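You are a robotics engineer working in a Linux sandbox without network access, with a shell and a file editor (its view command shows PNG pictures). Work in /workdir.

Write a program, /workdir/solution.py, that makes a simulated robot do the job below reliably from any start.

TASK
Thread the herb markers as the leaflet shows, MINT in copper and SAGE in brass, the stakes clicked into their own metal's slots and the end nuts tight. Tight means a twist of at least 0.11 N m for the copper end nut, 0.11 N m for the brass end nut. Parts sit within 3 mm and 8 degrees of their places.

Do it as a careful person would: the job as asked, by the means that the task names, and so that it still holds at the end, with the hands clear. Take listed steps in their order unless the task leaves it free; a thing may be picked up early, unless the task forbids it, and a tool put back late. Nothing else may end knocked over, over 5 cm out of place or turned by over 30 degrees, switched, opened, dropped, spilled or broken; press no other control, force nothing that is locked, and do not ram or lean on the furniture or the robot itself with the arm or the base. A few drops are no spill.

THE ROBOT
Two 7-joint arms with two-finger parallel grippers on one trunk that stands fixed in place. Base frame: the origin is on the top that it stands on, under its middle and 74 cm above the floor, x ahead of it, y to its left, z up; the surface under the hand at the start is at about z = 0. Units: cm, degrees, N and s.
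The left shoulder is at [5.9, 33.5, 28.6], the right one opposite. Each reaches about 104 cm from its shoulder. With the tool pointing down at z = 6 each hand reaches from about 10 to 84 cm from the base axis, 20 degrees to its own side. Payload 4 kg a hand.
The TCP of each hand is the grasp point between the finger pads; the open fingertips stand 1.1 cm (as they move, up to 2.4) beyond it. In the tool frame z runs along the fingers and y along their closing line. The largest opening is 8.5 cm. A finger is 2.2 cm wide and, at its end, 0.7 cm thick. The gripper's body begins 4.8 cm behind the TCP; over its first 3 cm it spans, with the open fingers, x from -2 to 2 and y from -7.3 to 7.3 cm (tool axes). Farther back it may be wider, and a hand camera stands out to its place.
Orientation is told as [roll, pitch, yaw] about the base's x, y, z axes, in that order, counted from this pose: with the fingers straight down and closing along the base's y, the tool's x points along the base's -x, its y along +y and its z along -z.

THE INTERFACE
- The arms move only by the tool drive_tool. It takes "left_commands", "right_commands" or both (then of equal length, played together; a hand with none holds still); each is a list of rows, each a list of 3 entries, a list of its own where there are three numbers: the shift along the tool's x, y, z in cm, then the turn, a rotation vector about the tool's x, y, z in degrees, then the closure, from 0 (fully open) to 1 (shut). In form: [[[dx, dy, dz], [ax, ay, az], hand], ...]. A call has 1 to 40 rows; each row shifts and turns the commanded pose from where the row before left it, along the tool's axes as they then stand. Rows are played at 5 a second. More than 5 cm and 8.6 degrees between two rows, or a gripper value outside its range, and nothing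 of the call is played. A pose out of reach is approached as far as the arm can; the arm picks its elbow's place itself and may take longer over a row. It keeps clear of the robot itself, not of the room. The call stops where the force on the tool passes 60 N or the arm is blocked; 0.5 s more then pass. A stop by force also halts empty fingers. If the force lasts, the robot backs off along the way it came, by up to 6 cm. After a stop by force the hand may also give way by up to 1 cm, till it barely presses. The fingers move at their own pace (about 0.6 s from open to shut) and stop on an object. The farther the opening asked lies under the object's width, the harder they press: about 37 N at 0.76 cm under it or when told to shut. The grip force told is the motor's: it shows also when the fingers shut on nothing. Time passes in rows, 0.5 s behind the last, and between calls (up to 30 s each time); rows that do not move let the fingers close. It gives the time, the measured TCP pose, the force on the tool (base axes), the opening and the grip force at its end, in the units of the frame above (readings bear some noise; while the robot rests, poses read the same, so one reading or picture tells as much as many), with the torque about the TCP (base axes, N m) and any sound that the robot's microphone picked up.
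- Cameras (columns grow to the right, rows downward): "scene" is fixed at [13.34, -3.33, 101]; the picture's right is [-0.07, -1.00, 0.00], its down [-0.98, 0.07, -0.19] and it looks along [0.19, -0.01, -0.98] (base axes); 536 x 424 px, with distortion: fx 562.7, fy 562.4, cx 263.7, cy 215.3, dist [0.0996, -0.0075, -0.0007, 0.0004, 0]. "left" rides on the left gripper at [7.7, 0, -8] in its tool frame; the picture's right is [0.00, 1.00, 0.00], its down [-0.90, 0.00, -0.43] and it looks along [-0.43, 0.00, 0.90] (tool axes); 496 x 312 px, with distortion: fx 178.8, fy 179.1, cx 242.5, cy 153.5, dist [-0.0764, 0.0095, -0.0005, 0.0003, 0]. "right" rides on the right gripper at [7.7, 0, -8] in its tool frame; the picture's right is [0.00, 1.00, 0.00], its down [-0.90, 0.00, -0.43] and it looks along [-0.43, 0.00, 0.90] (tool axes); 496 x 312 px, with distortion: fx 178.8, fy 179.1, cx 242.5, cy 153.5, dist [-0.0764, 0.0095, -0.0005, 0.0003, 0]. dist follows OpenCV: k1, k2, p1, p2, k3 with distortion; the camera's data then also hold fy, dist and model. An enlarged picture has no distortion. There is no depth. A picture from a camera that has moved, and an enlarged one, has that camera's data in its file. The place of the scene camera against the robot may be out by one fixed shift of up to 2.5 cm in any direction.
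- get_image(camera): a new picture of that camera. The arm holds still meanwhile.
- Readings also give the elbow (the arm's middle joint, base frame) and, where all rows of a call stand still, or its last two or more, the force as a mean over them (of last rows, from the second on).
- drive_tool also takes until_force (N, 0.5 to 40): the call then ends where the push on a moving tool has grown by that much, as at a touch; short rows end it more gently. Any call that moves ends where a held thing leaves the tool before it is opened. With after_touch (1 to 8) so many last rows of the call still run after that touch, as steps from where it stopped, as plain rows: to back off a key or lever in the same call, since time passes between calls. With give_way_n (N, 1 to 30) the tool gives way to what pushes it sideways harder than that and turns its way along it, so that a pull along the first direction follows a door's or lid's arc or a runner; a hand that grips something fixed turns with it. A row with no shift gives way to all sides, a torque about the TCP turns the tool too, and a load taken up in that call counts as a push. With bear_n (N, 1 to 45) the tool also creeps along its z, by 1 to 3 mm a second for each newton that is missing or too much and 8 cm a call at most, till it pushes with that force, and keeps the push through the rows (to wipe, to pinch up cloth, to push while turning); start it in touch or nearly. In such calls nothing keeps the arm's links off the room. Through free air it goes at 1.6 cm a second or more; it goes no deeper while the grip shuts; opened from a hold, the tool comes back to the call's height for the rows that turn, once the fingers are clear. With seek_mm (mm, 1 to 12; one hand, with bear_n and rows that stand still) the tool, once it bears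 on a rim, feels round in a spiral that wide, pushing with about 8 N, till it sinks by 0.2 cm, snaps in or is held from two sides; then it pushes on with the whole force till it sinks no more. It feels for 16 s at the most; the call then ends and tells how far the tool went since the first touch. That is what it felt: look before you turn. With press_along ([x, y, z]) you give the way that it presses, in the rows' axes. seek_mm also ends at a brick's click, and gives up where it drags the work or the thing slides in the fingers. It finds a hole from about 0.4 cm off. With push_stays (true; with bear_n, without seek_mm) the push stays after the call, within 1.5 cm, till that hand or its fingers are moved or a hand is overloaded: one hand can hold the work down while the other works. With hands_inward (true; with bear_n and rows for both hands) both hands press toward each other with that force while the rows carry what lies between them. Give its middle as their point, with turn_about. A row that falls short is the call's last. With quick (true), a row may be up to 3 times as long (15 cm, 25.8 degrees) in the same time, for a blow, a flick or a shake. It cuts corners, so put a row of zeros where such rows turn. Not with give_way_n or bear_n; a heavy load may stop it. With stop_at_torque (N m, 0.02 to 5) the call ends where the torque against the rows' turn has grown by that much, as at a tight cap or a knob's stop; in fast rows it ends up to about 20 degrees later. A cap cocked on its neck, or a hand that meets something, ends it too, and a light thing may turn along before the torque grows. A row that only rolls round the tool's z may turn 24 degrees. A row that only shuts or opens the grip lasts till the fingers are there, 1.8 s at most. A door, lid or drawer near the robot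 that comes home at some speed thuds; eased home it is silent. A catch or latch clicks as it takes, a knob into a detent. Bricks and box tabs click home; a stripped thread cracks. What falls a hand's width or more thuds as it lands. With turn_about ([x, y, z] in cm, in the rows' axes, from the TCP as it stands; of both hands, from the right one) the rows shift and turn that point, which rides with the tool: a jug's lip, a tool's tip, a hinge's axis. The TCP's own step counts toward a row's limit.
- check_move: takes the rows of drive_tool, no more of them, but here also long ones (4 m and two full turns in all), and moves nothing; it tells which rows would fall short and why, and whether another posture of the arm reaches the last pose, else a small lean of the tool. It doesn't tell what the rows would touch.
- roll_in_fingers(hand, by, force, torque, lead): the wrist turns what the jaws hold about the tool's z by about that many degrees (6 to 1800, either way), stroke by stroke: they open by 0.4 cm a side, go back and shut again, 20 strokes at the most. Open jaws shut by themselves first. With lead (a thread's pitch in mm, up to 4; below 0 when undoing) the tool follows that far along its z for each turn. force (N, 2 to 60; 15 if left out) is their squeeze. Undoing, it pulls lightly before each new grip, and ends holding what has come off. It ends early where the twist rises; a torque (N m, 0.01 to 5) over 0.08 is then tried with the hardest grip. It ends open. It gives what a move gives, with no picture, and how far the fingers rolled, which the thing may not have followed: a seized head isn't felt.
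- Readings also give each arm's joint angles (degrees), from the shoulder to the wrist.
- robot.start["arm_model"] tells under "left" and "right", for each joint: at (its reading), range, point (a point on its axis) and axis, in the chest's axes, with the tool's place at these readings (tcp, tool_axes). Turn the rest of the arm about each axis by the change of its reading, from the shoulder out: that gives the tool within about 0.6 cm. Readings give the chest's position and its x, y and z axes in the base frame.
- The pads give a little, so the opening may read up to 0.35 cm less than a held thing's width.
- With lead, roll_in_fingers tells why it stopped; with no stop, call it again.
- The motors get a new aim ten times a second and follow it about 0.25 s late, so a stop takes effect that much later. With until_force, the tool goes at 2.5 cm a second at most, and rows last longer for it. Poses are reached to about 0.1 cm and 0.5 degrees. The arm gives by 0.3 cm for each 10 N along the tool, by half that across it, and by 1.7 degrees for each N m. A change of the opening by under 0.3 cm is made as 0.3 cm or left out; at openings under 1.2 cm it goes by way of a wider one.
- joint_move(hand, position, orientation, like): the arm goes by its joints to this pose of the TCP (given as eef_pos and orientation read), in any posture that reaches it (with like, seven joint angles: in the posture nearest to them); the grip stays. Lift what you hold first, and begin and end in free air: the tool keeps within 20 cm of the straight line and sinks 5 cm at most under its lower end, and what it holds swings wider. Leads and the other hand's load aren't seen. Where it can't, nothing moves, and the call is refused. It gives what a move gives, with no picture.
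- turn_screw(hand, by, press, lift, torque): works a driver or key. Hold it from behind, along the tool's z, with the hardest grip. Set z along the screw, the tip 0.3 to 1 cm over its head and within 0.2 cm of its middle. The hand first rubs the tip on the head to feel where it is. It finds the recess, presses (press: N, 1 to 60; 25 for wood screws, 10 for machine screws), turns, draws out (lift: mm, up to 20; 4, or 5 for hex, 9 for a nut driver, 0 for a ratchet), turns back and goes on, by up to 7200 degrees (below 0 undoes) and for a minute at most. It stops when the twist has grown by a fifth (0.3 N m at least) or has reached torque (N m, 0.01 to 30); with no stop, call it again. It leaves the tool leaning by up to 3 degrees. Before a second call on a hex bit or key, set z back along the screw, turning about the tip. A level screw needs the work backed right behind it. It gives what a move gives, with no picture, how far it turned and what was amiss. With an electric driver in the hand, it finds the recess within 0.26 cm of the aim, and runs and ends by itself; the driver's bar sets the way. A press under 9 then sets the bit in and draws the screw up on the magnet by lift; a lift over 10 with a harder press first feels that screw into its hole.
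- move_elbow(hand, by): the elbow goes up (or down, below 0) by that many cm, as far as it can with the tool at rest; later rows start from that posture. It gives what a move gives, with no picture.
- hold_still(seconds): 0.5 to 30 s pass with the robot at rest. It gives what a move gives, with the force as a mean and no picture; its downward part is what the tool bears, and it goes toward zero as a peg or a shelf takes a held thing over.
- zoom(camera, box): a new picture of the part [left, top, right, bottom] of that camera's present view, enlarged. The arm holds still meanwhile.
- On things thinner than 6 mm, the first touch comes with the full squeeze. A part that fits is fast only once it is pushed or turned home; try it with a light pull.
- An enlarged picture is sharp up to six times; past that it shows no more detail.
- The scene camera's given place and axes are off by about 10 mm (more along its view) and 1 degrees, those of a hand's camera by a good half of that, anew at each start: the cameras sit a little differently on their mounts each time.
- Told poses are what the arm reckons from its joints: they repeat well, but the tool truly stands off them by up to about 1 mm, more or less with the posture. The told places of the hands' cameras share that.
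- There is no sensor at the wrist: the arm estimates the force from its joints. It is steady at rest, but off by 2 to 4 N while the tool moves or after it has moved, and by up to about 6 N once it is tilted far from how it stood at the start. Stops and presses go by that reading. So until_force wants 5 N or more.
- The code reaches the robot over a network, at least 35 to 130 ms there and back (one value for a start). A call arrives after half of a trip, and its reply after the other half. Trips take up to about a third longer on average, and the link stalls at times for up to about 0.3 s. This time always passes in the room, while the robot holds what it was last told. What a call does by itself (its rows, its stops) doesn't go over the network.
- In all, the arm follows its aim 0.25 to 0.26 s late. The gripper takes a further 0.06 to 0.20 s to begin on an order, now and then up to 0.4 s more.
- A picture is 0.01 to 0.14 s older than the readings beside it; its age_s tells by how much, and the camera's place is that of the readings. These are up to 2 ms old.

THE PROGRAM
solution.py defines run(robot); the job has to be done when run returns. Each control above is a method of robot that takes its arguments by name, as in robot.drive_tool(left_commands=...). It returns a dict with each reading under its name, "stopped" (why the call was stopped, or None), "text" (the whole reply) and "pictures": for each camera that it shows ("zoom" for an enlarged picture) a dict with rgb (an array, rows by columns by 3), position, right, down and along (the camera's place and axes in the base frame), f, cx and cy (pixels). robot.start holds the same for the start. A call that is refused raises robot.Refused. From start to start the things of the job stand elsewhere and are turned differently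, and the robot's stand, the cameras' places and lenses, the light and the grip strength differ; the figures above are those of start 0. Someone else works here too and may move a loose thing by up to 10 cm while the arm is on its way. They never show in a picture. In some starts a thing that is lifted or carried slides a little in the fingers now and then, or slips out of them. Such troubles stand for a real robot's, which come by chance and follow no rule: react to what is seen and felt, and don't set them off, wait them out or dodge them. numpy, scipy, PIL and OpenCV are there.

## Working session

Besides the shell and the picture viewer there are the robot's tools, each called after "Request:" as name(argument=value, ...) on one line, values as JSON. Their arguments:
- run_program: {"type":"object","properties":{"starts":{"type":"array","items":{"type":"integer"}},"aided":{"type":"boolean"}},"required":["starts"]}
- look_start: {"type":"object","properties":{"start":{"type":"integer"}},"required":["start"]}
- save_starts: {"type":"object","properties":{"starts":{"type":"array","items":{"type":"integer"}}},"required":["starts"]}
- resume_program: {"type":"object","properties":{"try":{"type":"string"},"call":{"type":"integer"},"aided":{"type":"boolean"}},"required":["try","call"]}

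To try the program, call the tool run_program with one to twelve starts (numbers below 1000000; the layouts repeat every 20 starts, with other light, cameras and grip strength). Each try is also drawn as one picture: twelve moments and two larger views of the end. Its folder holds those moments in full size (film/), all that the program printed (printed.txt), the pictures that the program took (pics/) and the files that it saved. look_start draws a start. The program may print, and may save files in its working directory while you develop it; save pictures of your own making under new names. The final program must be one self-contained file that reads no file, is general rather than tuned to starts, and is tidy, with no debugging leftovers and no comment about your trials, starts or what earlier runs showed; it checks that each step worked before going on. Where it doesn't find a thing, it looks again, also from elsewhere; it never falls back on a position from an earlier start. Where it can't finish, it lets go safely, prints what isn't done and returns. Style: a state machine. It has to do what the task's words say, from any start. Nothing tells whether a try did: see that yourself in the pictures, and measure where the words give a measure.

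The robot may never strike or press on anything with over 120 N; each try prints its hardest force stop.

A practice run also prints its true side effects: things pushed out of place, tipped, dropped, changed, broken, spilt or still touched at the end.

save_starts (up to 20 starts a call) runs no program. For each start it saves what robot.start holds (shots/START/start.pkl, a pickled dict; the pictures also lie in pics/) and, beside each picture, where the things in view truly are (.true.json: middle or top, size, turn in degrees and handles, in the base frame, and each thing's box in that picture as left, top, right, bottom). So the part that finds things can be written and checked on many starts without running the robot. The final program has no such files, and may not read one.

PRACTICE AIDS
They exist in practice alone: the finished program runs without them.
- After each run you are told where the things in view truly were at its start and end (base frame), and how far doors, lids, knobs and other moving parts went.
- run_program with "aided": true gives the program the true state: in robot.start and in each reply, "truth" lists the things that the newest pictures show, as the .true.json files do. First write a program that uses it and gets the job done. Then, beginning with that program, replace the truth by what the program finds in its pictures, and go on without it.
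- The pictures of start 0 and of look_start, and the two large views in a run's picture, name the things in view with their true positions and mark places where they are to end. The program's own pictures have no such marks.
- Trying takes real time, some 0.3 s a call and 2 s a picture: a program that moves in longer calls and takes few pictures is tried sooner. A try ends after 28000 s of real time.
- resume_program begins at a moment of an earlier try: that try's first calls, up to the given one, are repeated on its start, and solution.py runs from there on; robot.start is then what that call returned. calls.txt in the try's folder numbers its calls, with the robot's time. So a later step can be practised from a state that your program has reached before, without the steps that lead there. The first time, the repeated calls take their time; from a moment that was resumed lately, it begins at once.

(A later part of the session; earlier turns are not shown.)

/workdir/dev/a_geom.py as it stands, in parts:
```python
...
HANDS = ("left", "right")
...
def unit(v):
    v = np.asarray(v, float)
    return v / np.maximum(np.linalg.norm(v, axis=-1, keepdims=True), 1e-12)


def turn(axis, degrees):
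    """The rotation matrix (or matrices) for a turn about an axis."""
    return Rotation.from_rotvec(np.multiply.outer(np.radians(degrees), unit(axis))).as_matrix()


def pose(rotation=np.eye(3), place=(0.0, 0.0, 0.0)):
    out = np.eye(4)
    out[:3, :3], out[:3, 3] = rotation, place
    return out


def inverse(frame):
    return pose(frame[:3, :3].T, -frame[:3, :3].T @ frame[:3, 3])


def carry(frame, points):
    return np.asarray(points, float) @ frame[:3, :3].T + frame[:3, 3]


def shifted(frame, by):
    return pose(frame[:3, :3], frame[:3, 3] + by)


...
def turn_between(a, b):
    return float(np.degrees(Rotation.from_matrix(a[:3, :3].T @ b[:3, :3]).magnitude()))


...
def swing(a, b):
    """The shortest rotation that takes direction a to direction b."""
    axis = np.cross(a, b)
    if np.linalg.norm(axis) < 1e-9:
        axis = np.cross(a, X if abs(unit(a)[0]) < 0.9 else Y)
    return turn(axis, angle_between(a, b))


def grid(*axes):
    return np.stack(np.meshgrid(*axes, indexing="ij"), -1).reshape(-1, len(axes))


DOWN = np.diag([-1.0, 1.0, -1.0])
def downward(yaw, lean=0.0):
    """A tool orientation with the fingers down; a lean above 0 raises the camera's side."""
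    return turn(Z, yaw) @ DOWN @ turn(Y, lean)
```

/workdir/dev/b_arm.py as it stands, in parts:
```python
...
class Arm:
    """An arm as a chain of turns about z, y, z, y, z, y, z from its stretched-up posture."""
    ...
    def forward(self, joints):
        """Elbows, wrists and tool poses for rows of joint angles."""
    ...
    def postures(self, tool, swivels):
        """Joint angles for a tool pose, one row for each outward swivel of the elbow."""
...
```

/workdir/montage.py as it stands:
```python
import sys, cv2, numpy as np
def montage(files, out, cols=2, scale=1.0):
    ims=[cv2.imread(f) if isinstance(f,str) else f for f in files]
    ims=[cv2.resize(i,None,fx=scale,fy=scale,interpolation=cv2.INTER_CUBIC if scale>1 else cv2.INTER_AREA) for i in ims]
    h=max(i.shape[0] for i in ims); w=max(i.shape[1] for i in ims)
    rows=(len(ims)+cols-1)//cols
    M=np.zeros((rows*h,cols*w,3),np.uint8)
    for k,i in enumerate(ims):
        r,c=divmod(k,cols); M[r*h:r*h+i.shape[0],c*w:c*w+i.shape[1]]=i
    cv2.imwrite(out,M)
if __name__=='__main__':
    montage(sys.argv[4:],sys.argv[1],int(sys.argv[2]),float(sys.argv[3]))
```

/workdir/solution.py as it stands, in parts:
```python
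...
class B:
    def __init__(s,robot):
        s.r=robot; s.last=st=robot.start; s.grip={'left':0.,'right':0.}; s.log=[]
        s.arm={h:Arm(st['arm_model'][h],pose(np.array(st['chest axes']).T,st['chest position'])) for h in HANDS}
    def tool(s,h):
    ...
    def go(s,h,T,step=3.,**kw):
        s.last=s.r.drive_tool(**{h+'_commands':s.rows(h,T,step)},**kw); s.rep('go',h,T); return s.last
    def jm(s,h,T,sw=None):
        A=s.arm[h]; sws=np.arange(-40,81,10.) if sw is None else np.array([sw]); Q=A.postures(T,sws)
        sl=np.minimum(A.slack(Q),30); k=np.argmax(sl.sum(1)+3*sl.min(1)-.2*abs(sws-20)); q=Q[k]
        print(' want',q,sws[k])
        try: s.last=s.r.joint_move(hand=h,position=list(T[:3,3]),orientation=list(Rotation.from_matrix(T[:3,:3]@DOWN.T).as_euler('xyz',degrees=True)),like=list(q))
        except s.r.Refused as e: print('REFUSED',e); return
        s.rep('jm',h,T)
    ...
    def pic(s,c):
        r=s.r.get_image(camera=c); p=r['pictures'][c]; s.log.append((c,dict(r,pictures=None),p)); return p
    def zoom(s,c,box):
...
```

View /workdir/v/m.png

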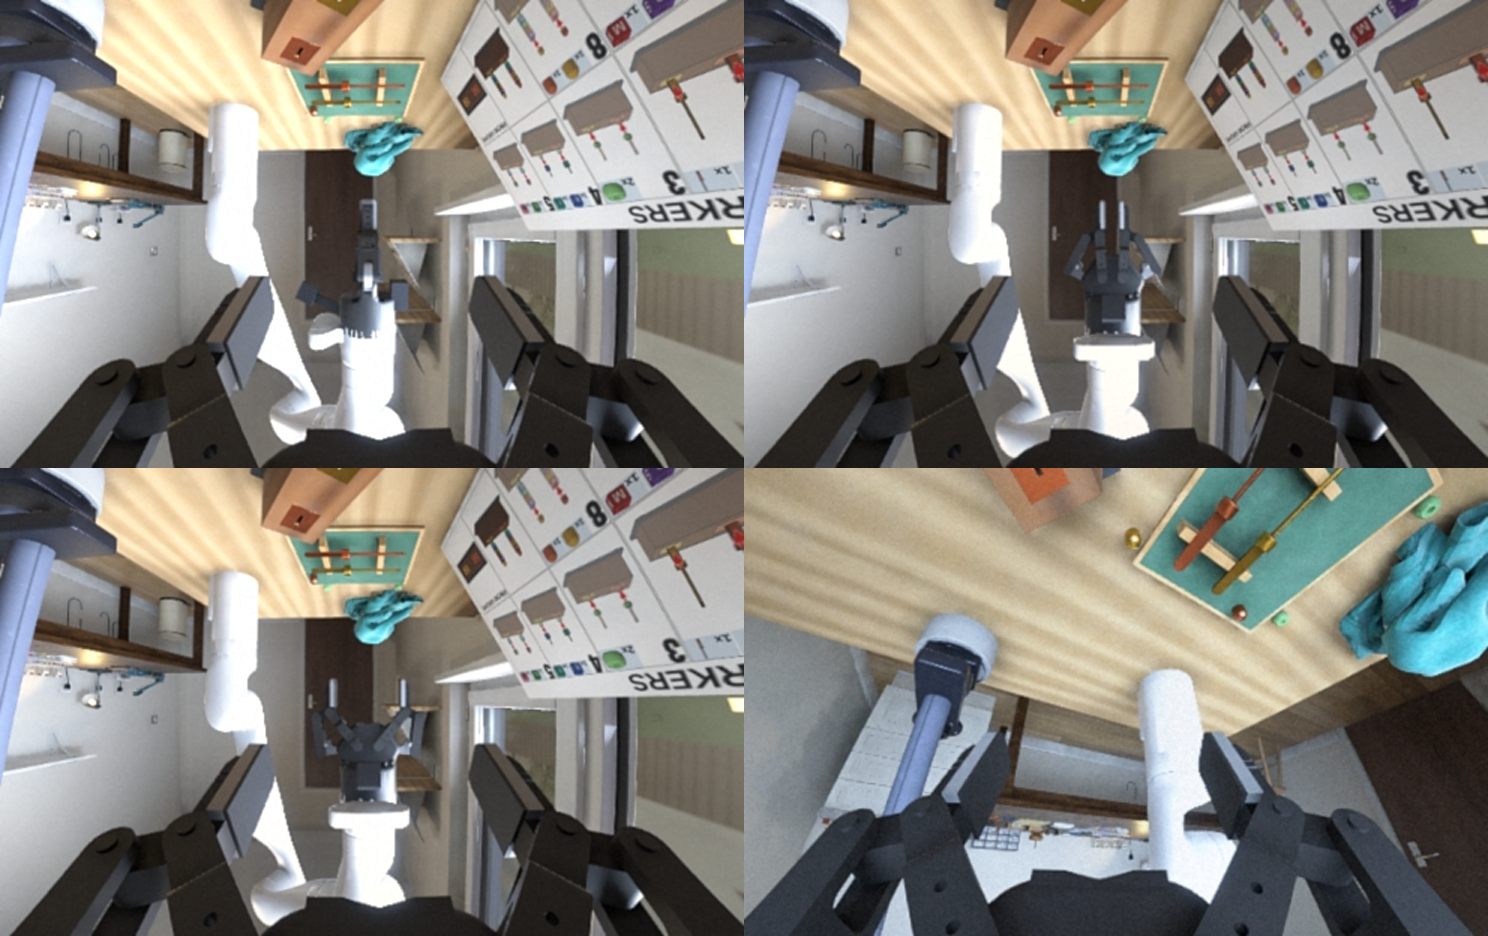

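```bash
cd /workdir
cat > dev/c_room.py <<'E'


# ---------------------------------------------------------------- room to move in

class Block:
    """A box with rounded edges; with zero sides it is a capsule or a ball."""

    def __init__(self, frame, half, radius=0.0):
        self.frame, self.half, self.radius = frame, np.array(half, float), radius

    @classmethod
    def between(cls, low, high, frame=np.eye(4), radius=0.0):
        low, high = np.array(low, float), np.array(high, float)
        return cls(frame @ pose(place=(low + high) / 2), np.abs(high - low) / 2, radius)

    @classmethod
    def capsule(cls, a, b, radius):
        a, b = np.array(a, float), np.array(b, float)
        return cls(pose(swing(Z, b - a), (a + b) / 2), (0, 0, np.linalg.norm(b - a) / 2), radius)

    def moved(self, frame):
        return Block(frame @ self.frame, self.half, self.radius)

    def distance(self, points):
        over = np.abs((points - self.frame[:3, 3]) @ self.frame[:3, :3]) - self.half
        return np.linalg.norm(np.maximum(over, 0), axis=-1) + np.minimum(over.max(axis=-1), 0) - self.radius

    def hides(self, eye, points):
        """Which of the points lie behind or in this block as seen from the eye."""
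        back, half = inverse(self.frame), self.half + self.radius
        start = carry(back, eye)
        rays = carry(back, points) - start
        rays[np.abs(rays) < 1e-9] = 1e-9
        a, b = (-half - start) / rays, (half - start) / rays
        enters, leaves = np.minimum(a, b).max(axis=-1), np.maximum(a, b).min(axis=-1)
        return (enters < leaves) & (enters < 1) & (leaves > 0)


OPEN = 8.5
PAD_HALF, PAD_THICK, PAD_LONG = 1.1, 0.75, 3.75
PALM = -4.8
CAMERA = np.array([7.7, 0.0, -8.0])


def fingertip(gap):
    """How far the fingertips stand beyond the TCP at an opening."""
    return 5.7 * np.sqrt(1 - (gap / 11.4 - 0.105) ** 2) - 3.28


def hand_balls(gap):
    """The hand as rows of x, y, z and radius in the tool frame."""
    tip, inner = fingertip(gap), gap / 2
    pad = grid(np.linspace(-PAD_HALF, PAD_HALF, 5), (inner, inner + PAD_THICK),
               tip - np.array([0, 0.4, 0.9, 1.5, 2.2, 3.0]), [0.0])
    knuckle, elbow = np.array([0, inner + 1.1, tip - 4.3, 1.1]), np.array([0, 4.6 + 0.15 * gap, -6.5, 1.5])
    link = np.linspace(knuckle, elbow, 4)
    half = np.vstack([pad, link + (0.7, 0, 0, 0), link - (0.7, 0, 0, 0),
                      [(0, 1.2, -6.9, 2.1), (0, 3.4, -7.5, 2.1), (6.0, 2.4, -15.7, 2.8)]])
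    body = [(8.4, 0, -9.9, 2.4), (5.5, 0, -11, 2.0), (-3.6, 0, -10.5, 2.2), (0, 0, -11.5, 4.1)]
    wrist = [(0, 0, z, 4.6) for z in (-16, -21, -26)]
    return np.vstack([half, half * (1, -1, 1, 1), body, wrist])


def hand_screens(gap):
    """Blocks that cover what the hand hides from its own camera."""
    tip, inner = fingertip(gap), gap / 2
    blocks = [Block.between((-2.1, -7.5, -10), (2.1, 7.5, PALM + 0.1))]
    for side in (1, -1):
        blocks += [Block.between((-1.17, side * (inner + 0.04), tip + 0.07), (1.17, side * (inner + 0.9), tip - 3.8)),
                   Block.between((-2.0, side * (inner - 0.1), tip - 3.7), (2.0, side * (inner + 4.5), PALM))]
    return blocks


def clearance(balls, blocks):
    """The least distance from rows of balls (the last two axes) to any of the blocks."""
    gaps = [(block.distance(balls[..., :3]) - balls[..., 3]).min(axis=-1) for block in blocks]
    return np.min(gaps, axis=0) if gaps else np.full(balls.shape[:-2], 99.0)


def place_balls(frames, balls):
    frames = np.asarray(frames).reshape(-1, 4, 4)
    centres = balls[:, :3] @ frames[:, :3, :3].transpose(0, 2, 1) + frames[:, None, :3, 3]
    return np.concatenate([centres, np.broadcast_to(balls[:, 3:], centres.shape[:2] + (1,))], axis=-1)


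def arm_balls(arm, joints):
    """The outer half of the upper arm, the forearm and the wrist, for rows of joint angles."""
    elbows, wrists, _ = arm.forward(joints)
    upper = np.linspace((arm.shoulder + elbows) / 2, elbows, 4, axis=1)
    centres = np.concatenate([upper, np.linspace(elbows, wrists, 7, axis=1)[:, 1:]], axis=1)
    return np.concatenate([centres, np.full(centres.shape[:2] + (1,), 5.5)], axis=-1)


TABLE = Block.between((-60, -150, -20), (150, 150, 0))
TRUNK = [Block.capsule((-2, 0, 0), (-2, 0, 110), 4.0), Block.between((-10, -4.5, 0), (7, 4.5, 13))]
E
cat > dev/d_view.py <<'E'


# ---------------------------------------------------------------- pictures

class Eye:
    """A hand's camera: where it truly sits against the place that the robot tells."""

    def __init__(self):
        self.error = np.eye(4)


class View:
    """A picture with its camera, and the blocks that hide parts of the room in it."""

    def __init__(self, picture, eye, tool=None, screens=()):
        self.rgb = np.asarray(picture["rgb"], np.float32)
        self.smooth = cv2.GaussianBlur(self.rgb, (0, 0), 0.8)
        self.size = np.array(self.rgb.shape[1::-1])
        self.told = pose(np.column_stack([picture[k] for k in ("right", "down", "along")]), picture["position"])
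        self.focal = np.array([picture["f"], picture.get("fy", picture["f"])], float)
        self.centre = np.array([picture["cx"], picture["cy"]], float)
        self.lens = np.array(picture.get("dist", np.zeros(5)), float)
        self.eye, self.tool, self.screens = eye, tool, list(screens)

    @property
    def frame(self):
        return self.told @ self.eye.error

    @property
    def place(self):
        return self.frame[:3, 3]

    def pixels(self, local):
        """Where points given in the camera's own axes fall in the picture."""
        flat = local[..., :2] / np.maximum(local[..., 2:], 1e-3)
        if self.lens.any():
            k1, k2, p1, p2, k3 = self.lens
            x, y = flat[..., 0], flat[..., 1]
            r2 = x * x + y * y
            flat = flat * (1 + r2 * (k1 + r2 * (k2 + r2 * k3)))[..., None] + np.stack(
                [2 * p1 * x * y + p2 * (r2 + 2 * x * x), p1 * (r2 + 2 * y * y) + 2 * p2 * x * y], axis=-1)
        return flat * self.focal + self.centre

    def project(self, points):
        return self.pixels(carry(inverse(self.frame), points))

    def scale(self, point):
        """Pixels to a cm at a point."""
        return self.focal[0] / max(carry(inverse(self.frame), point)[2], 1.0)

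    def shows(self, points, border=2):
        at = self.project(points)
        shown = ((at >= border) & (at <= self.size - 1 - border)).all(axis=-1)
        for screen in self.screens:
            shown &= ~screen.hides(self.place, points)
        return shown

    def colours(self, points, image=None):
        return sample(self.smooth if image is None else image, self.project(points))


def sample(image, at):
    """The image's values at an array of pixel places."""
    rows = np.clip(at, -1e4, 1e4).astype(np.float32).reshape(-1, at.shape[-2], 2)
    values = cv2.remap(image, rows, None, cv2.INTER_LINEAR, borderMode=cv2.BORDER_REPLICATE)
    return values.reshape(at.shape[:-1] + image.shape[2:])
E
cat > dev/f_rig.py <<'E'


# ---------------------------------------------------------------- moving and looking

class Setback(Exception):
    """A step did not work; it may be tried again."""


SWIVELS = np.arange(-30.0, 81.0, 10.0)
NO_LOAD = np.zeros((0, 4))


class Rig:
    """The robot with its last readings, the poses it was told to hold and the things around it."""

    def __init__(self, robot):
        self.robot, self.state = robot, robot.start
        chest = pose(np.array(self.state["chest axes"]).T, self.state["chest position"])
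        self.arms = {h: Arm(self.state["arm_model"][h], chest) for h in HANDS}
        self.eyes = {h: Eye() for h in HANDS}
        self.aims = {h: self.tool(h) for h in HANDS}
        self.closures = dict.fromkeys(HANDS, 0.0)
        self.loads = dict.fromkeys(HANDS, NO_LOAD)
        self.lenses = {h: self.view(h, self.state["pictures"][h]) for h in HANDS}
        self.mounts = {h: inverse(self.tool(h)) @ self.lenses[h].told for h in HANDS}
        self.things = {"table": [TABLE]}

    def call(self, name, **arguments):
        try:
            self.state = {**self.state, **getattr(self.robot, name)(**arguments)}
        except self.robot.Refused as refusal:
            raise Setback(f"{name} was refused: {refusal}") from refusal
        return self.state

    def tool(self, hand):
        turned = Rotation.from_euler("xyz", self.state[f"{hand}_orientation"], degrees=True)
        return pose(turned.as_matrix() @ DOWN, self.state[f"{hand}_eef_pos"])

    def joints(self, hand):
        return np.array(self.state[f"{hand}_joint angles"], float)

    def gap(self, hand):
        return float(self.state[f"{hand}_finger_gap"])

    def force(self, hand):
        return np.array(self.state[f"{hand}_wrist_force"], float)

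    # --- what is in the way

    def robot_blocks(self, hand):
        """The trunk, both arms' feet and the other arm."""
        other = HANDS[1 - HANDS.index(hand)]
        arm, tool = self.arms[other], self.tool(other)
        elbow, wrist, _ = (a[0] for a in arm.forward(self.joints(other)))
        feet = [Block.capsule(a.shoulder * (1, 1, 0), a.shoulder, 5.5) for a in self.arms.values()]
        return TRUNK + feet + [Block.capsule(arm.shoulder, elbow, 6), Block.capsule(elbow, wrist, 6),
                               Block.capsule(wrist, carry(tool, (2, 0, -7)), 9)]

    def blocks(self, but=()):
        return [block for name, blocks in self.things.items() if name not in but for block in blocks]

    def hand_room(self, hand, tools, gap=None, but=(), load=None):
        """The least clearance of the hand and its load at each of the tool poses."""
        balls = hand_balls(self.gap(hand) if gap is None else gap)
        balls = place_balls(tools, np.vstack([balls, self.loads[hand] if load is None else load]))
        return np.minimum(clearance(balls, self.blocks(but)), clearance(balls, self.robot_blocks(hand)) - 1.0)

    def arm_room(self, hand, joints):
        return clearance(arm_balls(self.arms[hand], joints), self.blocks() + self.robot_blocks(hand))

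    def posture(self, hand, tools):
        """The best joint angles for the first of the poses that serve for all of them, and their cost."""
        arm = self.arms[hand]
        options = np.stack([arm.postures(tool, SWIVELS) for tool in tools])
        slack = arm.slack(options).min(axis=0)
        room = self.arm_room(hand, options.reshape(-1, 7)).reshape(len(tools), -1).min(axis=0)
        jumps = np.abs(options - options[0]).max(axis=(0, 2))
        lift, twist = options[..., 1].min(axis=0), options[..., 5].min(axis=0)
        fit = (slack >= (10, 6, 10, 2.5, 10, 5, 10)).all(axis=1) & (room > 1) & (jumps < 100) & (twist > 12)
        cost = (np.maximum(1 - slack / (30, 20, 30, 10, 30, 20, 40), 0) ** 2).sum(axis=1) * 3
        cost += ((SWIVELS - 25) / 50) ** 2 + np.maximum(1 - room / 6, 0)
        cost += np.maximum(1 - lift / 15, 0) + np.maximum(1 - twist / 35, 0)
        cost += np.abs(options[0] - self.joints(hand)).max(axis=1) / 300
        best = int(np.argmin(np.where(fit, cost, np.inf)))
        return (options[0, best], float(cost[best])) if fit[best] else (None, np.inf)

    # --- moves

    def settle(self, hand, aim):
        """Keeps the commanded pose unless the tool has ended elsewhere."""
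        tool = self.tool(hand)
        near = np.linalg.norm(tool[:3, 3] - aim[:3, 3]) < 0.1 and turn_between(tool, aim) < 0.45
        self.aims[hand] = aim if near else tool

    def drive(self, hand, rows, **options):
        self.call("drive_tool", **{f"{hand}_commands": rows}, **options)

    def rest_rows(self, hand, count):
        return [[[0.0] * 3, [0.0] * 3, self.closures[hand]]] * count

    def glide(self, hand, goal, step=2.5, **options):
        """A straight move; tells whether it got there."""
        start = self.aims[hand]
        shift = goal[:3, 3] - start[:3, 3]
        twist = Rotation.from_matrix(start[:3, :3].T @ goal[:3, :3]).as_rotvec()
        count = int(np.clip(np.ceil(max(np.linalg.norm(shift) / step, np.degrees(np.linalg.norm(twist)) / 6)), 1, 40))
        axes = start[:3, :3] @ Rotation.from_rotvec(np.outer(np.arange(count) / count, twist)).as_matrix()
        self.drive(hand, [[(shift @ a / count).tolist(), np.degrees(twist / count).tolist(), self.closures[hand]]
                          for a in axes], **options)
        self.settle(hand, goal)
        tool = self.tool(hand)
        return not self.state["stopped"] and np.linalg.norm(tool[:3, 3] - goal[:3, 3]) < 0.4

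    def go(self, hand, goal, step=2.5):
        """A straight move through free air."""
        if not self.glide(hand, goal, step) and (self.state["stopped"] or not self.glide(hand, goal, step)):
            raise Setback(f"the {hand} hand did not get to its goal ({self.state['stopped'] or 'out of reach'})")

    def grip(self, hand, gap):
        self.closures[hand] = float(np.clip(1 - gap / OPEN, 0, 1))
        self.drive(hand, self.rest_rows(hand, 1))
        return self.gap(hand)

    def path_is_free(self, hand, start, end):
        """Whether the arm can turn its joints evenly from one posture to another."""
        path = np.linspace(start, end, 8 + int(np.abs(end - start).max() / 2))
        tools = self.arms[hand].forward(path)[2]
        room = np.minimum(self.hand_room(hand, tools), self.arm_room(hand, path))
        places = tools[:, :3, 3]
        from_ends = np.minimum(np.linalg.norm(places - places[0], axis=1) + 2 * room[0],
                               np.linalg.norm(places - places[-1], axis=1) + 2 * room[-1])
        stray = np.linalg.norm(places - np.linspace(places[0], places[-1], len(path)), axis=1).max()
        sag = min(places[0, 2], places[-1, 2]) - places[:, 2].min()
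        return bool((room >= np.minimum(from_ends / 2 - 0.3, 2.5)).all() and stray < 17 and sag < 4)

    def route(self, hand, goal, posture):
        """Postures to pass through, ending with the given one."""
        start, here = self.joints(hand), self.tool(hand)
        if self.path_is_free(hand, start, posture):
            return [posture]
        arm, stops = self.arms[hand], []
        middle = arm.forward((start + posture) / 2)[2][0]
        for height, frame in itertools.product((22, 30, 38), (goal, here, middle)):
            raised = shifted(frame, Z * max(height - frame[2, 3], 3))
            stops.append(self.posture(hand, [raised])[0])
        for yaw in (0, 90, -90, 180):
            stops.append(self.posture(hand, [pose(downward(yaw), (32, 17 * arm.side, 34))])[0])
        stops = [stop for stop in stops if stop is not None]
        firsts = [stop for stop in stops if self.path_is_free(hand, start, stop)]
        lasts = [stop for stop in stops if self.path_is_free(hand, stop, posture)]
        pairs = sorted(itertools.product(firsts, lasts), key=lambda pair: 20 * (pair[0] is not pair[1]) + sum(
            np.abs(a - b).max() for a, b in zip((start, *pair), (*pair, posture))))
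        for first, last in pairs:
            if first is last:
                return [first, posture]
            if self.path_is_free(hand, first, last):
                return [first, last, posture]
        raise Setback(f"there is no free way for the {hand} arm")

    def joint_move(self, hand, goal, posture):
        angles = Rotation.from_matrix(goal[:3, :3] @ DOWN).as_euler("xyz", degrees=True)
        self.call("joint_move", hand=hand, position=goal[:3, 3].tolist(), orientation=angles.tolist(),
                  like=posture.tolist())
        self.settle(hand, goal)
        if self.state["stopped"]:
            raise Setback(f"the {hand} arm was stopped: {self.state['stopped']}")

    def travel(self, hand, goal, posture=None):
        """Takes the tool to a pose, round whatever is in the way."""
        posture = self.posture(hand, [goal])[0] if posture is None else posture
        if posture is None:
            raise Setback(f"the {hand} arm cannot reach its goal")
        for stop in self.route(hand, goal, posture)[:-1]:
            self.joint_move(hand, self.arms[hand].forward(stop)[2][0], stop)
        self.joint_move(hand, goal, posture)

    def park(self, hand):
        goal = pose(downward(0), (30, 42 * self.arms[hand].side, 34))
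        if np.linalg.norm(self.tool(hand)[:3, 3] - goal[:3, 3]) > 3:
            self.travel(hand, goal)

    # --- pictures

    def view(self, hand, picture):
        tool = self.tool(hand)
        return View(picture, self.eyes[hand], tool, [s.moved(tool) for s in hand_screens(self.gap(hand))])

    def look(self, hand, points, spare=0.0):
        """An enlarged picture that takes in the points with so many cm to spare."""
        lens, points = self.lenses[hand], np.atleast_2d(points)
        local = carry(inverse(self.tool(hand) @ self.mounts[hand] @ lens.eye.error), points)
        at = np.clip(lens.pixels(local), 0, lens.size)
        extent = np.ptp(at, axis=0) + 2 * spare * lens.focal[0] / max(np.linalg.norm(local, axis=1).min(), 1.0)
        size = lens.size * np.clip((extent / lens.size).max(), 1 / 6, 1)
        corner = np.clip((at.min(axis=0) + at.max(axis=0) - size) / 2, 0, lens.size - size)
        box = [int(round(v)) for v in (*corner, *(corner + size))]
        return self.view(hand, self.call("zoom", camera=hand, box=box)["pictures"]["zoom"])

    @staticmethod
    def viewpoint(target, distance, yaw, lean=0.0, aside=0.0):
        """The tool pose from which the camera sees a target clear of the fingers."""
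        rotation = downward(yaw, lean)
        return pose(rotation, np.asarray(target) - rotation @ (CAMERA + distance * unit((-0.2, 0, 1)) + aside * Y))
E
cat > dev/x2.py <<'E'

import pickle, time
np.set_printoptions(precision=2,suppress=True,linewidth=170)
def run(robot):
    rig=Rig(robot); log=[]; truth={}
    def note():
        for t in rig.state.get('truth',[]):
            key=t['name'] if 'glass' not in t['name'] else 'glass%d_%d'%(round(t['centre'][0]),round(t['centre'][1]))
            truth[key]=t
    def look(tag,h,pts,spare):
        rig.look(h,pts,spare); note(); log.append(dict(tag=tag,hand=h,pic=rig.state['pictures']['zoom'],tool=rig.tool(h),gap=rig.gap(h),joints=rig.joints(h)))
    note(); t0=time.time()
    gx=[t for k,t in truth.items() if 'stake' in k][0]['centre'][0]
    rig.things['leaflet']=[Block.capsule((gx+27,-40,0),(gx+27,40,0),12),Block.between((gx+28,-90,0),(gx+60,90,28))]
    rig.things['work']=[Block.between((10,-15,0),(50,15,7.4))]
    for h in HANDS:
        s=rig.arms[h].side
        c=np.array([30,23*s,0]); rig.travel(h,rig.viewpoint(c,45,0,11)); look('survey',h,c+grid((-21,21),(-30,30),[0]),0)
        rig.park(h)
    for h in HANDS:
        s=rig.arms[h].side
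        if h=='left':
            c=np.array([31,0,4]); rig.travel(h,rig.viewpoint(c,41,0,11)); look('middle',h,c+grid((-20,20),(-30,30),[0]),0)
        jig=truth['threading jig']; J=pose(turn(Z,jig['yaw']),jig['centre']+np.array([0,0,3.7]))
        for yaw,lean in ((-30,0),(-120,0),(-210,0),(-270,0),(-180,25),(-90,-20),(0,25)):
            T=rig.viewpoint(J[:3,3],20,yaw-(30 if h=='right' else 0),lean)
            try:
                if rig.hand_room(h,T)[0]<2: raise Setback('room')
                rig.travel(h,T)
            except Setback as e: print(h,yaw,lean,e); continue
            look('jig',h,carry(J,grid((-8,8),(-3.2,3.2),[0])),.7)
        for k,t in list(truth.items()):
            c=np.array(t['centre'])
            if c[1]*s<0 or not any(w in k for w in ('bead','glass','nut','stake')) or 'board' in k or 'grey' in k: continue
            best=None
            for yaw,lean in itertools.product(range(-180,180,45),(0,15,30,-15)):
                Ts=[rig.viewpoint(c,22,yaw,lean,a) for a in (-5,5)]
                if rig.hand_room(h,Ts).min()<2: continue
                q,cost=rig.posture(h,Ts); cost+=abs(lean)/30
                if q is not None and (best is None or cost<best[0]): best=(cost,q,Ts,yaw,lean)
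            try:
                rig.travel(h,best[2][0],best[1]); pts=c+np.outer((-8.3,8.3) if 'stake' in k else (0,),X)
                look(k,h,pts,1.5); rig.go(h,best[2][1]); look(k,h,pts,1.5)
            except Setback as e: print(k,e)
        rig.park(h)
    print('real',time.time()-t0)
    pickle.dump(dict(log=log,truth=truth,start=robot.start),open('log.pkl','wb'))
E
cat dev/a_geom.py dev/b_arm.py dev/c_room.py dev/d_view.py dev/f_rig.py dev/x2.py > solution.py
```

```text
(no output)
```

Request:
run_program(starts=[3], aided=true)

```text
start 3: the program ran to its end; ended at 196 s after 95 calls; force stops 0; side effects: none; picture: runs/006_start3/film.png
truly, at the start (base frame, cm): threading jig middle [30.3, 0.3, 3.7], turned 54.0 degrees; round glass bead middle [42.3, -36.2, 0.6], turned 81.0 degrees; teal letter bead middle [39.4, 25.6, 1.7], turned -124.0 degrees; pink letter bead middle [20.9, 28.4, 0.9], turned -100.0 degrees; yellow letter bead middle [33.9, 30.0, 1.7], turned -174.0 degrees; red letter bead middle [25.4, 19.5, 1.7], turned -17.0 degrees; round glass bead middle [26.0, -36.4, 0.6], turned -95.0 degrees; blue letter bead middle [26.5, 15.2, 1.7], turned 168.0 degrees; green letter bead middle [35.1, 36.7, 0.9], turned 177.0 degrees; orange letter bead middle [25.3, 36.1, 0.9], turned 155.0 degrees; purple letter bead middle [32.5, 21.2, 1.7], turned -51.0 degrees; copper marker stake middle [33.0, -18.5, 2.8], turned -90.0 degrees; copper end nut middle [24.0, -29.9, 1.7], turned -153.0 degrees; brass marker stake middle [33.0, -24.0, 2.8], turned -90.0 degrees; brass end nut middle [24.3, -13.6, 0.9], turned -146.0 degrees; white letter bead middle [37.4, 20.9, 1.7], turned -87.0 degrees
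truly, at the end (base frame, cm): threading jig middle [30.3, 0.3, 3.7], turned 54.0 degrees; round glass bead middle [42.3, -36.2, 0.6], turned 81.0 degrees; teal letter bead middle [39.4, 25.6, 1.7], turned -124.0 degrees; pink letter bead middle [20.9, 28.4, 0.9], turned -100.0 degrees; yellow letter bead middle [33.9, 30.0, 1.7], turned -174.0 degrees; red letter bead middle [25.4, 19.5, 1.7], turned -17.0 degrees; round glass bead middle [26.0, -36.4, 0.6], turned -95.0 degrees; blue letter bead middle [26.5, 15.2, 1.7], turned 168.0 degrees; green letter bead middle [35.1, 36.7, 0.9], turned 177.0 degrees; orange letter bead middle [25.3, 36.1, 0.9], turned 155.0 degrees; purple letter bead middle [32.5, 21.2, 1.7], turned -51.0 degrees; copper marker stake middle [33.0, -18.5, 2.8], turned -90.0 degrees; copper end nut middle [24.0, -29.9, 1.7], turned -153.0 degrees; brass marker stake middle [33.0, -24.0, 2.8], turned -90.0 degrees; brass end nut middle [24.3, -13.6, 0.9], turned -146.0 degrees; teal t-shirt middle [38.0, -48.7, 3.2], its own corners (two of the hem, then the upper outer ends) [[38.5, -56.6, 0.1], [37.6, -49.4, 0.1], [47.8, -43.7, 0.1], [30.3, -54.2, 0.1]], the middle of its top edge [40.2, -40.3, 0.5], 20% lying open
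orange letter bead the left arm was stopped: stopped (left hand): the arm was blocked (upper arm on something outside); the commanded pose is now the measured one
real 149.78145384788513
```

```bash
cd /workdir; cat runs/006_start3/printed.txt; grep -n -i -E "stop|block" runs/006_start3/calls.txt; python3 - <<'E'
import pickle,numpy as np
d=pickle.load(open('runs/006_start3/log.pkl','rb'))
for l in d['log']: print(l['tag'],l['hand'],l['tool'][:3,3].round(1),l['joints'],round(l['pic']['f']))
E
```

```text
orange letter bead the left arm was stopped: stopped (left hand): the arm was blocked (upper arm on something outside); the commanded pose is now the measured one
real 149.78145384788513
survey left [35.8 23.  35.7] [-37.1  21.8 -75.   88.1  14.4  94.9 141.7] 303
survey right [ 35.7 -23.   35.7] [-39.3  27.7 -85.2  88.1  19.8  97.  134. ] 304
middle left [36.7 -0.  35.7] [ 16.4  32.5 -49.9  64.7  14.8  98.1 118.8] 286
jig left [33.5 -1.6 19. ] [ 17.7  35.3 -53.2  96.1  30.9  64.6 130.5] 513
jig left [28.4 -3.  19. ] [  32.7   27.5  -36.4  100.    18.7   58.9 -135.7] 304
jig left [27.1  2.2 19. ] [ 12.4  29.6 -61.5 108.7  30.3  60.  -56.8] 513
jig left [30.3  4.1 19. ] [  7.4  29.7 -60.4 108.   29.8  59.9   9.6] 302
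jig left [22.   0.3 16.3] [  50.7   24.2  -44.2  121.6   52.9   55.9 -129.1] 361
jig left [30.4  0.7 19.6] [  13.5   15.8  -34.3  118.4   -8.6   34.2 -129.1] 322
jig left [38.6  0.3 16.4] [ 15.   49.3 -40.6  75.1  11.   81.3 127.7] 361
teal letter bead left [38.2 31.6 15.3] [-36.9  22.7 -50.6 121.   24.4  46.6 106.3] 1033
teal letter bead left [45.3 24.4 15.3] [-19.7  31.4 -46.  107.1  28.   53.4  95.6] 1034
pink letter bead left [27.7 33.4 13.1] [-51.6  37.9 -73.2 127.5  35.   61.5 134.6] 1033
pink letter bead left [27.7 23.4 13.1] [-30.6  37.8 -70.3 125.   31.   58.2 120.1] 1033
yellow letter bead left [32.8 36.  15.2] [-57.4  19.3 -62.3 129.1  24.8  44.5 113.1] 1033
yellow letter bead left [39.9 28.9 15.2] [-33.8  27.3 -54.9 117.6  29.3  50.   97.2] 1034
red letter bead left [28.8 24.5 15.3] [-43.3  24.9 -81.2 133.2  34.3  47.9 118.7] 1034
red letter bead left [28.8 14.4 15.3] [-13.3  27.3 -69.6 125.3  34.4  49.9 102.2] 1033
blue letter bead left [29.9 20.2 15.3] [-29.1  26.3 -74.4 129.   34.5  48.8 112.1] 1033
blue letter bead left [29.8 10.2 15.3] [ -3.3  30.7 -65.3 119.4  35.8  52.7  97.8] 1034
green letter bead left [33.9 42.6 14.4] [-62.1  21.5 -54.2 126.2  25.8  43.6 125.5] 1033
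green letter bead left [41.  35.5 14.5] [-40.9  27.5 -49.9 116.9  28.6  48.3 109.6] 1034
purple letter bead left [35.9 26.2 15.3] [-37.8  28.5 -67.8 123.1  34.6  50.9 128.9] 1034
purple letter bead left [35.9 16.2 15.3] [-15.4  31.1 -62.4 117.2  34.9  52.9 113.7] 1033
white letter bead left [36.3 26.9 15.3] [-31.   22.1 -53.8 123.   24.8  46.4  96.6] 1033
white letter bead left [43.3 19.7 15.3] [-13.8  31.7 -48.2 107.8  29.   53.9  87.1] 1034
jig right [32.2 -3.  19. ] [  9.8  31.5 -57.5 104.   30.   61.6  41.8] 422
jig right [27.  -1.6 19. ] [ 22.9  23.8 -44.6 108.1  19.8  56.2 -46.4] 291
jig right [28.4  3.6 19. ] [  33.1   28.1  -36.5   99.    18.8   59.2 -136.3] 419
jig right [32.2  3.6 19. ] [ 14.   46.5 -72.5  94.5  45.7  74.2 144.8] 306
jig right [23.1  4.4 16.4] [  59.    34.5  -34.9  100.7   42.6   71.3 -143.2] 528
jig right [30.5  0.6 19.6] [ 31.2  42.3 -43.5  81.1  23.9  87.3 -17.2] 326
jig right [37.6 -3.8 16.3] [  0.   43.1 -46.6  92.2   6.8  64.5 106.4] 528
glass42_-36 right [ 48.2 -35.1  14.1] [-28.5  32.1 -37.2 104.5  24.2  51.4 115.3] 1033
glass42_-36 right [ 41.1 -42.1  14.2] [-44.4  25.8 -39.5 115.4  22.4  46.2 127.1] 1034
glass26_-36 right [ 29.4 -31.4  14.2] [-58.2  40.7 -93.2 135.3  49.3  59.2 113.2] 1033
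glass26_-36 right [ 29.4 -41.4  14.2] [-79.   49.1 -97.1 133.2  54.   67.6 130.5] 1034
copper marker stake right [ 38.9 -17.3  16.4] [-17.   31.4 -60.4 112.6  33.4  55.8  75.1] 436
copper marker stake right [ 31.8 -24.4  16.4] [-38.2  21.3 -70.5 127.6  27.5  48.4  84.9] 419
copper end nut right [ 27.4 -24.9  15.3] [-45.5  32.3 -91.  135.   41.6  53.9 106.7] 1033
copper end nut right [ 27.3 -35.   15.3] [ -71.6   41.1 -100.3  137.2   47.1   61.7  121. ] 1034
brass marker stake right [ 39.  -22.9  16.3] [-27.9  29.7 -62.5 115.9  32.9  54.5  82.9] 435
brass marker stake right [ 31.9 -30.   16.3] [-53.   20.8 -73.7 129.3  27.5  48.   96. ] 419
brass end nut right [27.7 -8.6 14.4] [  2.4  30.4 -63.2 120.8  35.9  50.4  93.2] 1033
brass end nut right [ 27.6 -18.6  14.5] [-23.1  24.6 -72.3 131.4  33.7  45.8 107.5] 1034
```

View /workdir/runs/006_start3/film.png

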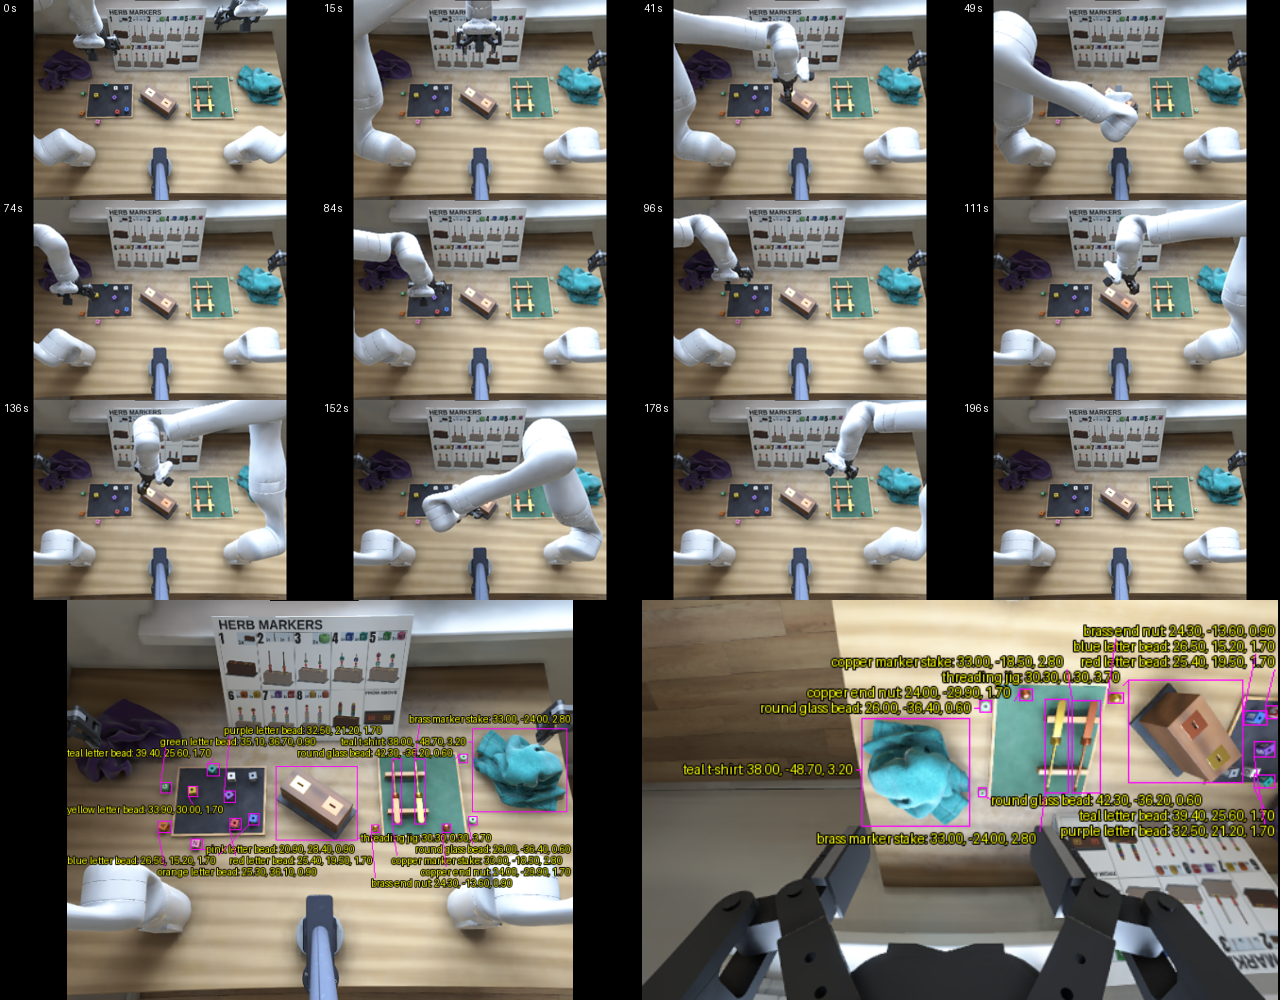

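```bash
cd /workdir; cat > lib.py <<'E'
# offline helpers (dev only)
import glob, pickle, os
for f in sorted(glob.glob('/workdir/dev/[a-w]_*.py')): exec(compile(open(f).read(),f,'exec'))
from montage import montage
np.set_printoptions(precision=2,suppress=True,linewidth=170)
def bgr(a): return np.ascontiguousarray(np.clip(a,0,255).astype(np.uint8)[...,::-1])
def ortho(v,x0,x1,y0,y1,z=0,res=.25):
    xs=np.arange(x1,x0,-res); ys=np.arange(y1,y0,-res); P=grid(xs,ys,[z]).reshape(len(xs),len(ys),3)
    im=bgr(v.colours(P,v.rgb)); at=v.project(P); loc=carry(inverse(v.frame),P)
    im[~((at>=0)&(at<v.size)).all(-1)|(loc[...,2]<.35*np.linalg.norm(loc,axis=-1))]=0
    for x in range(int(np.ceil(x0/10))*10,int(x1),10): cv2.line(im,(0,int((x1-x)/res)),(8,int((x1-x)/res)),(0,0,255)); cv2.putText(im,str(x),(8,int((x1-x)/res)+3),0,.35,(0,0,255))
    for y in range(int(np.ceil(y0/10))*10,int(y1),10): cv2.line(im,(int((y1-y)/res),im.shape[0]-1),(int((y1-y)/res),im.shape[0]-30),(0,0,255)); cv2.putText(im,str(y),(int((y1-y)/res)+1,im.shape[0]-3),0,.35,(0,0,255))
    return im
def load(path):
    d=pickle.load(open(path,'rb')); eyes={h:Eye() for h in HANDS}; d['eyes']=eyes; d['views']={}
    for l in d['log']:
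        v=View(l['pic'],eyes[l['hand']],l['tool'],[s.moved(l['tool']) for s in hand_screens(l['gap'])]); v.hand=l['hand']; v.tag=l['tag']; v.gap=l['gap']
        d['views'].setdefault(l['tag'],[]).append(v)
    return d
E
python3 - <<'E'
from lib import *
ims=[]
for s,c in ((3,'scene'),(2,'scene'),(4,'left'),(9,'scene')):
    st=pickle.load(open(f'shots/{s}/start.pkl','rb'))
    ims.append(ortho(View(st['pictures'][c],Eye()),-10,80,-70,90,res=.25))
montage(ims,'v/m.png',2,1)
E
```

```text
(no output)
```

View /workdir/v/m.png

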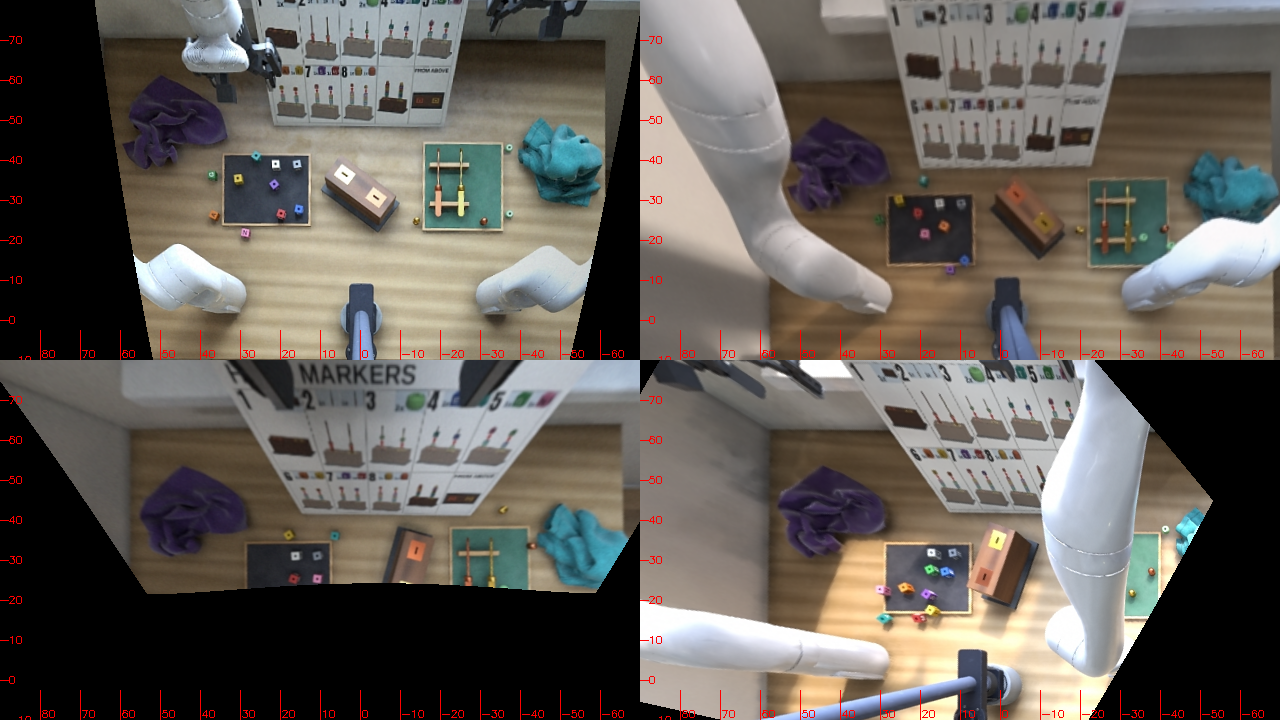

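```bash
cd /workdir
sed -i 's/SWIVELS = np.arange(-30.0, 81.0, 10.0)/SWIVELS = np.arange(-50.0, 81.0, 10.0)/' dev/f_rig.py
sed -i "s/    rig.things\['work'\]/    rig.things['wall']=[Block.between((-50,55,0),(100,90,150))]\n    rig.things['work']/" dev/x2.py
sed -i 's/(30, 42 \* self.arms\[hand\].side, 34)/(32, 36 * self.arms[hand].side, 36)/' dev/f_rig.py
cat dev/a_geom.py dev/b_arm.py dev/c_room.py dev/d_view.py dev/f_rig.py dev/x2.py > solution.py
```

```text
(no output)
```

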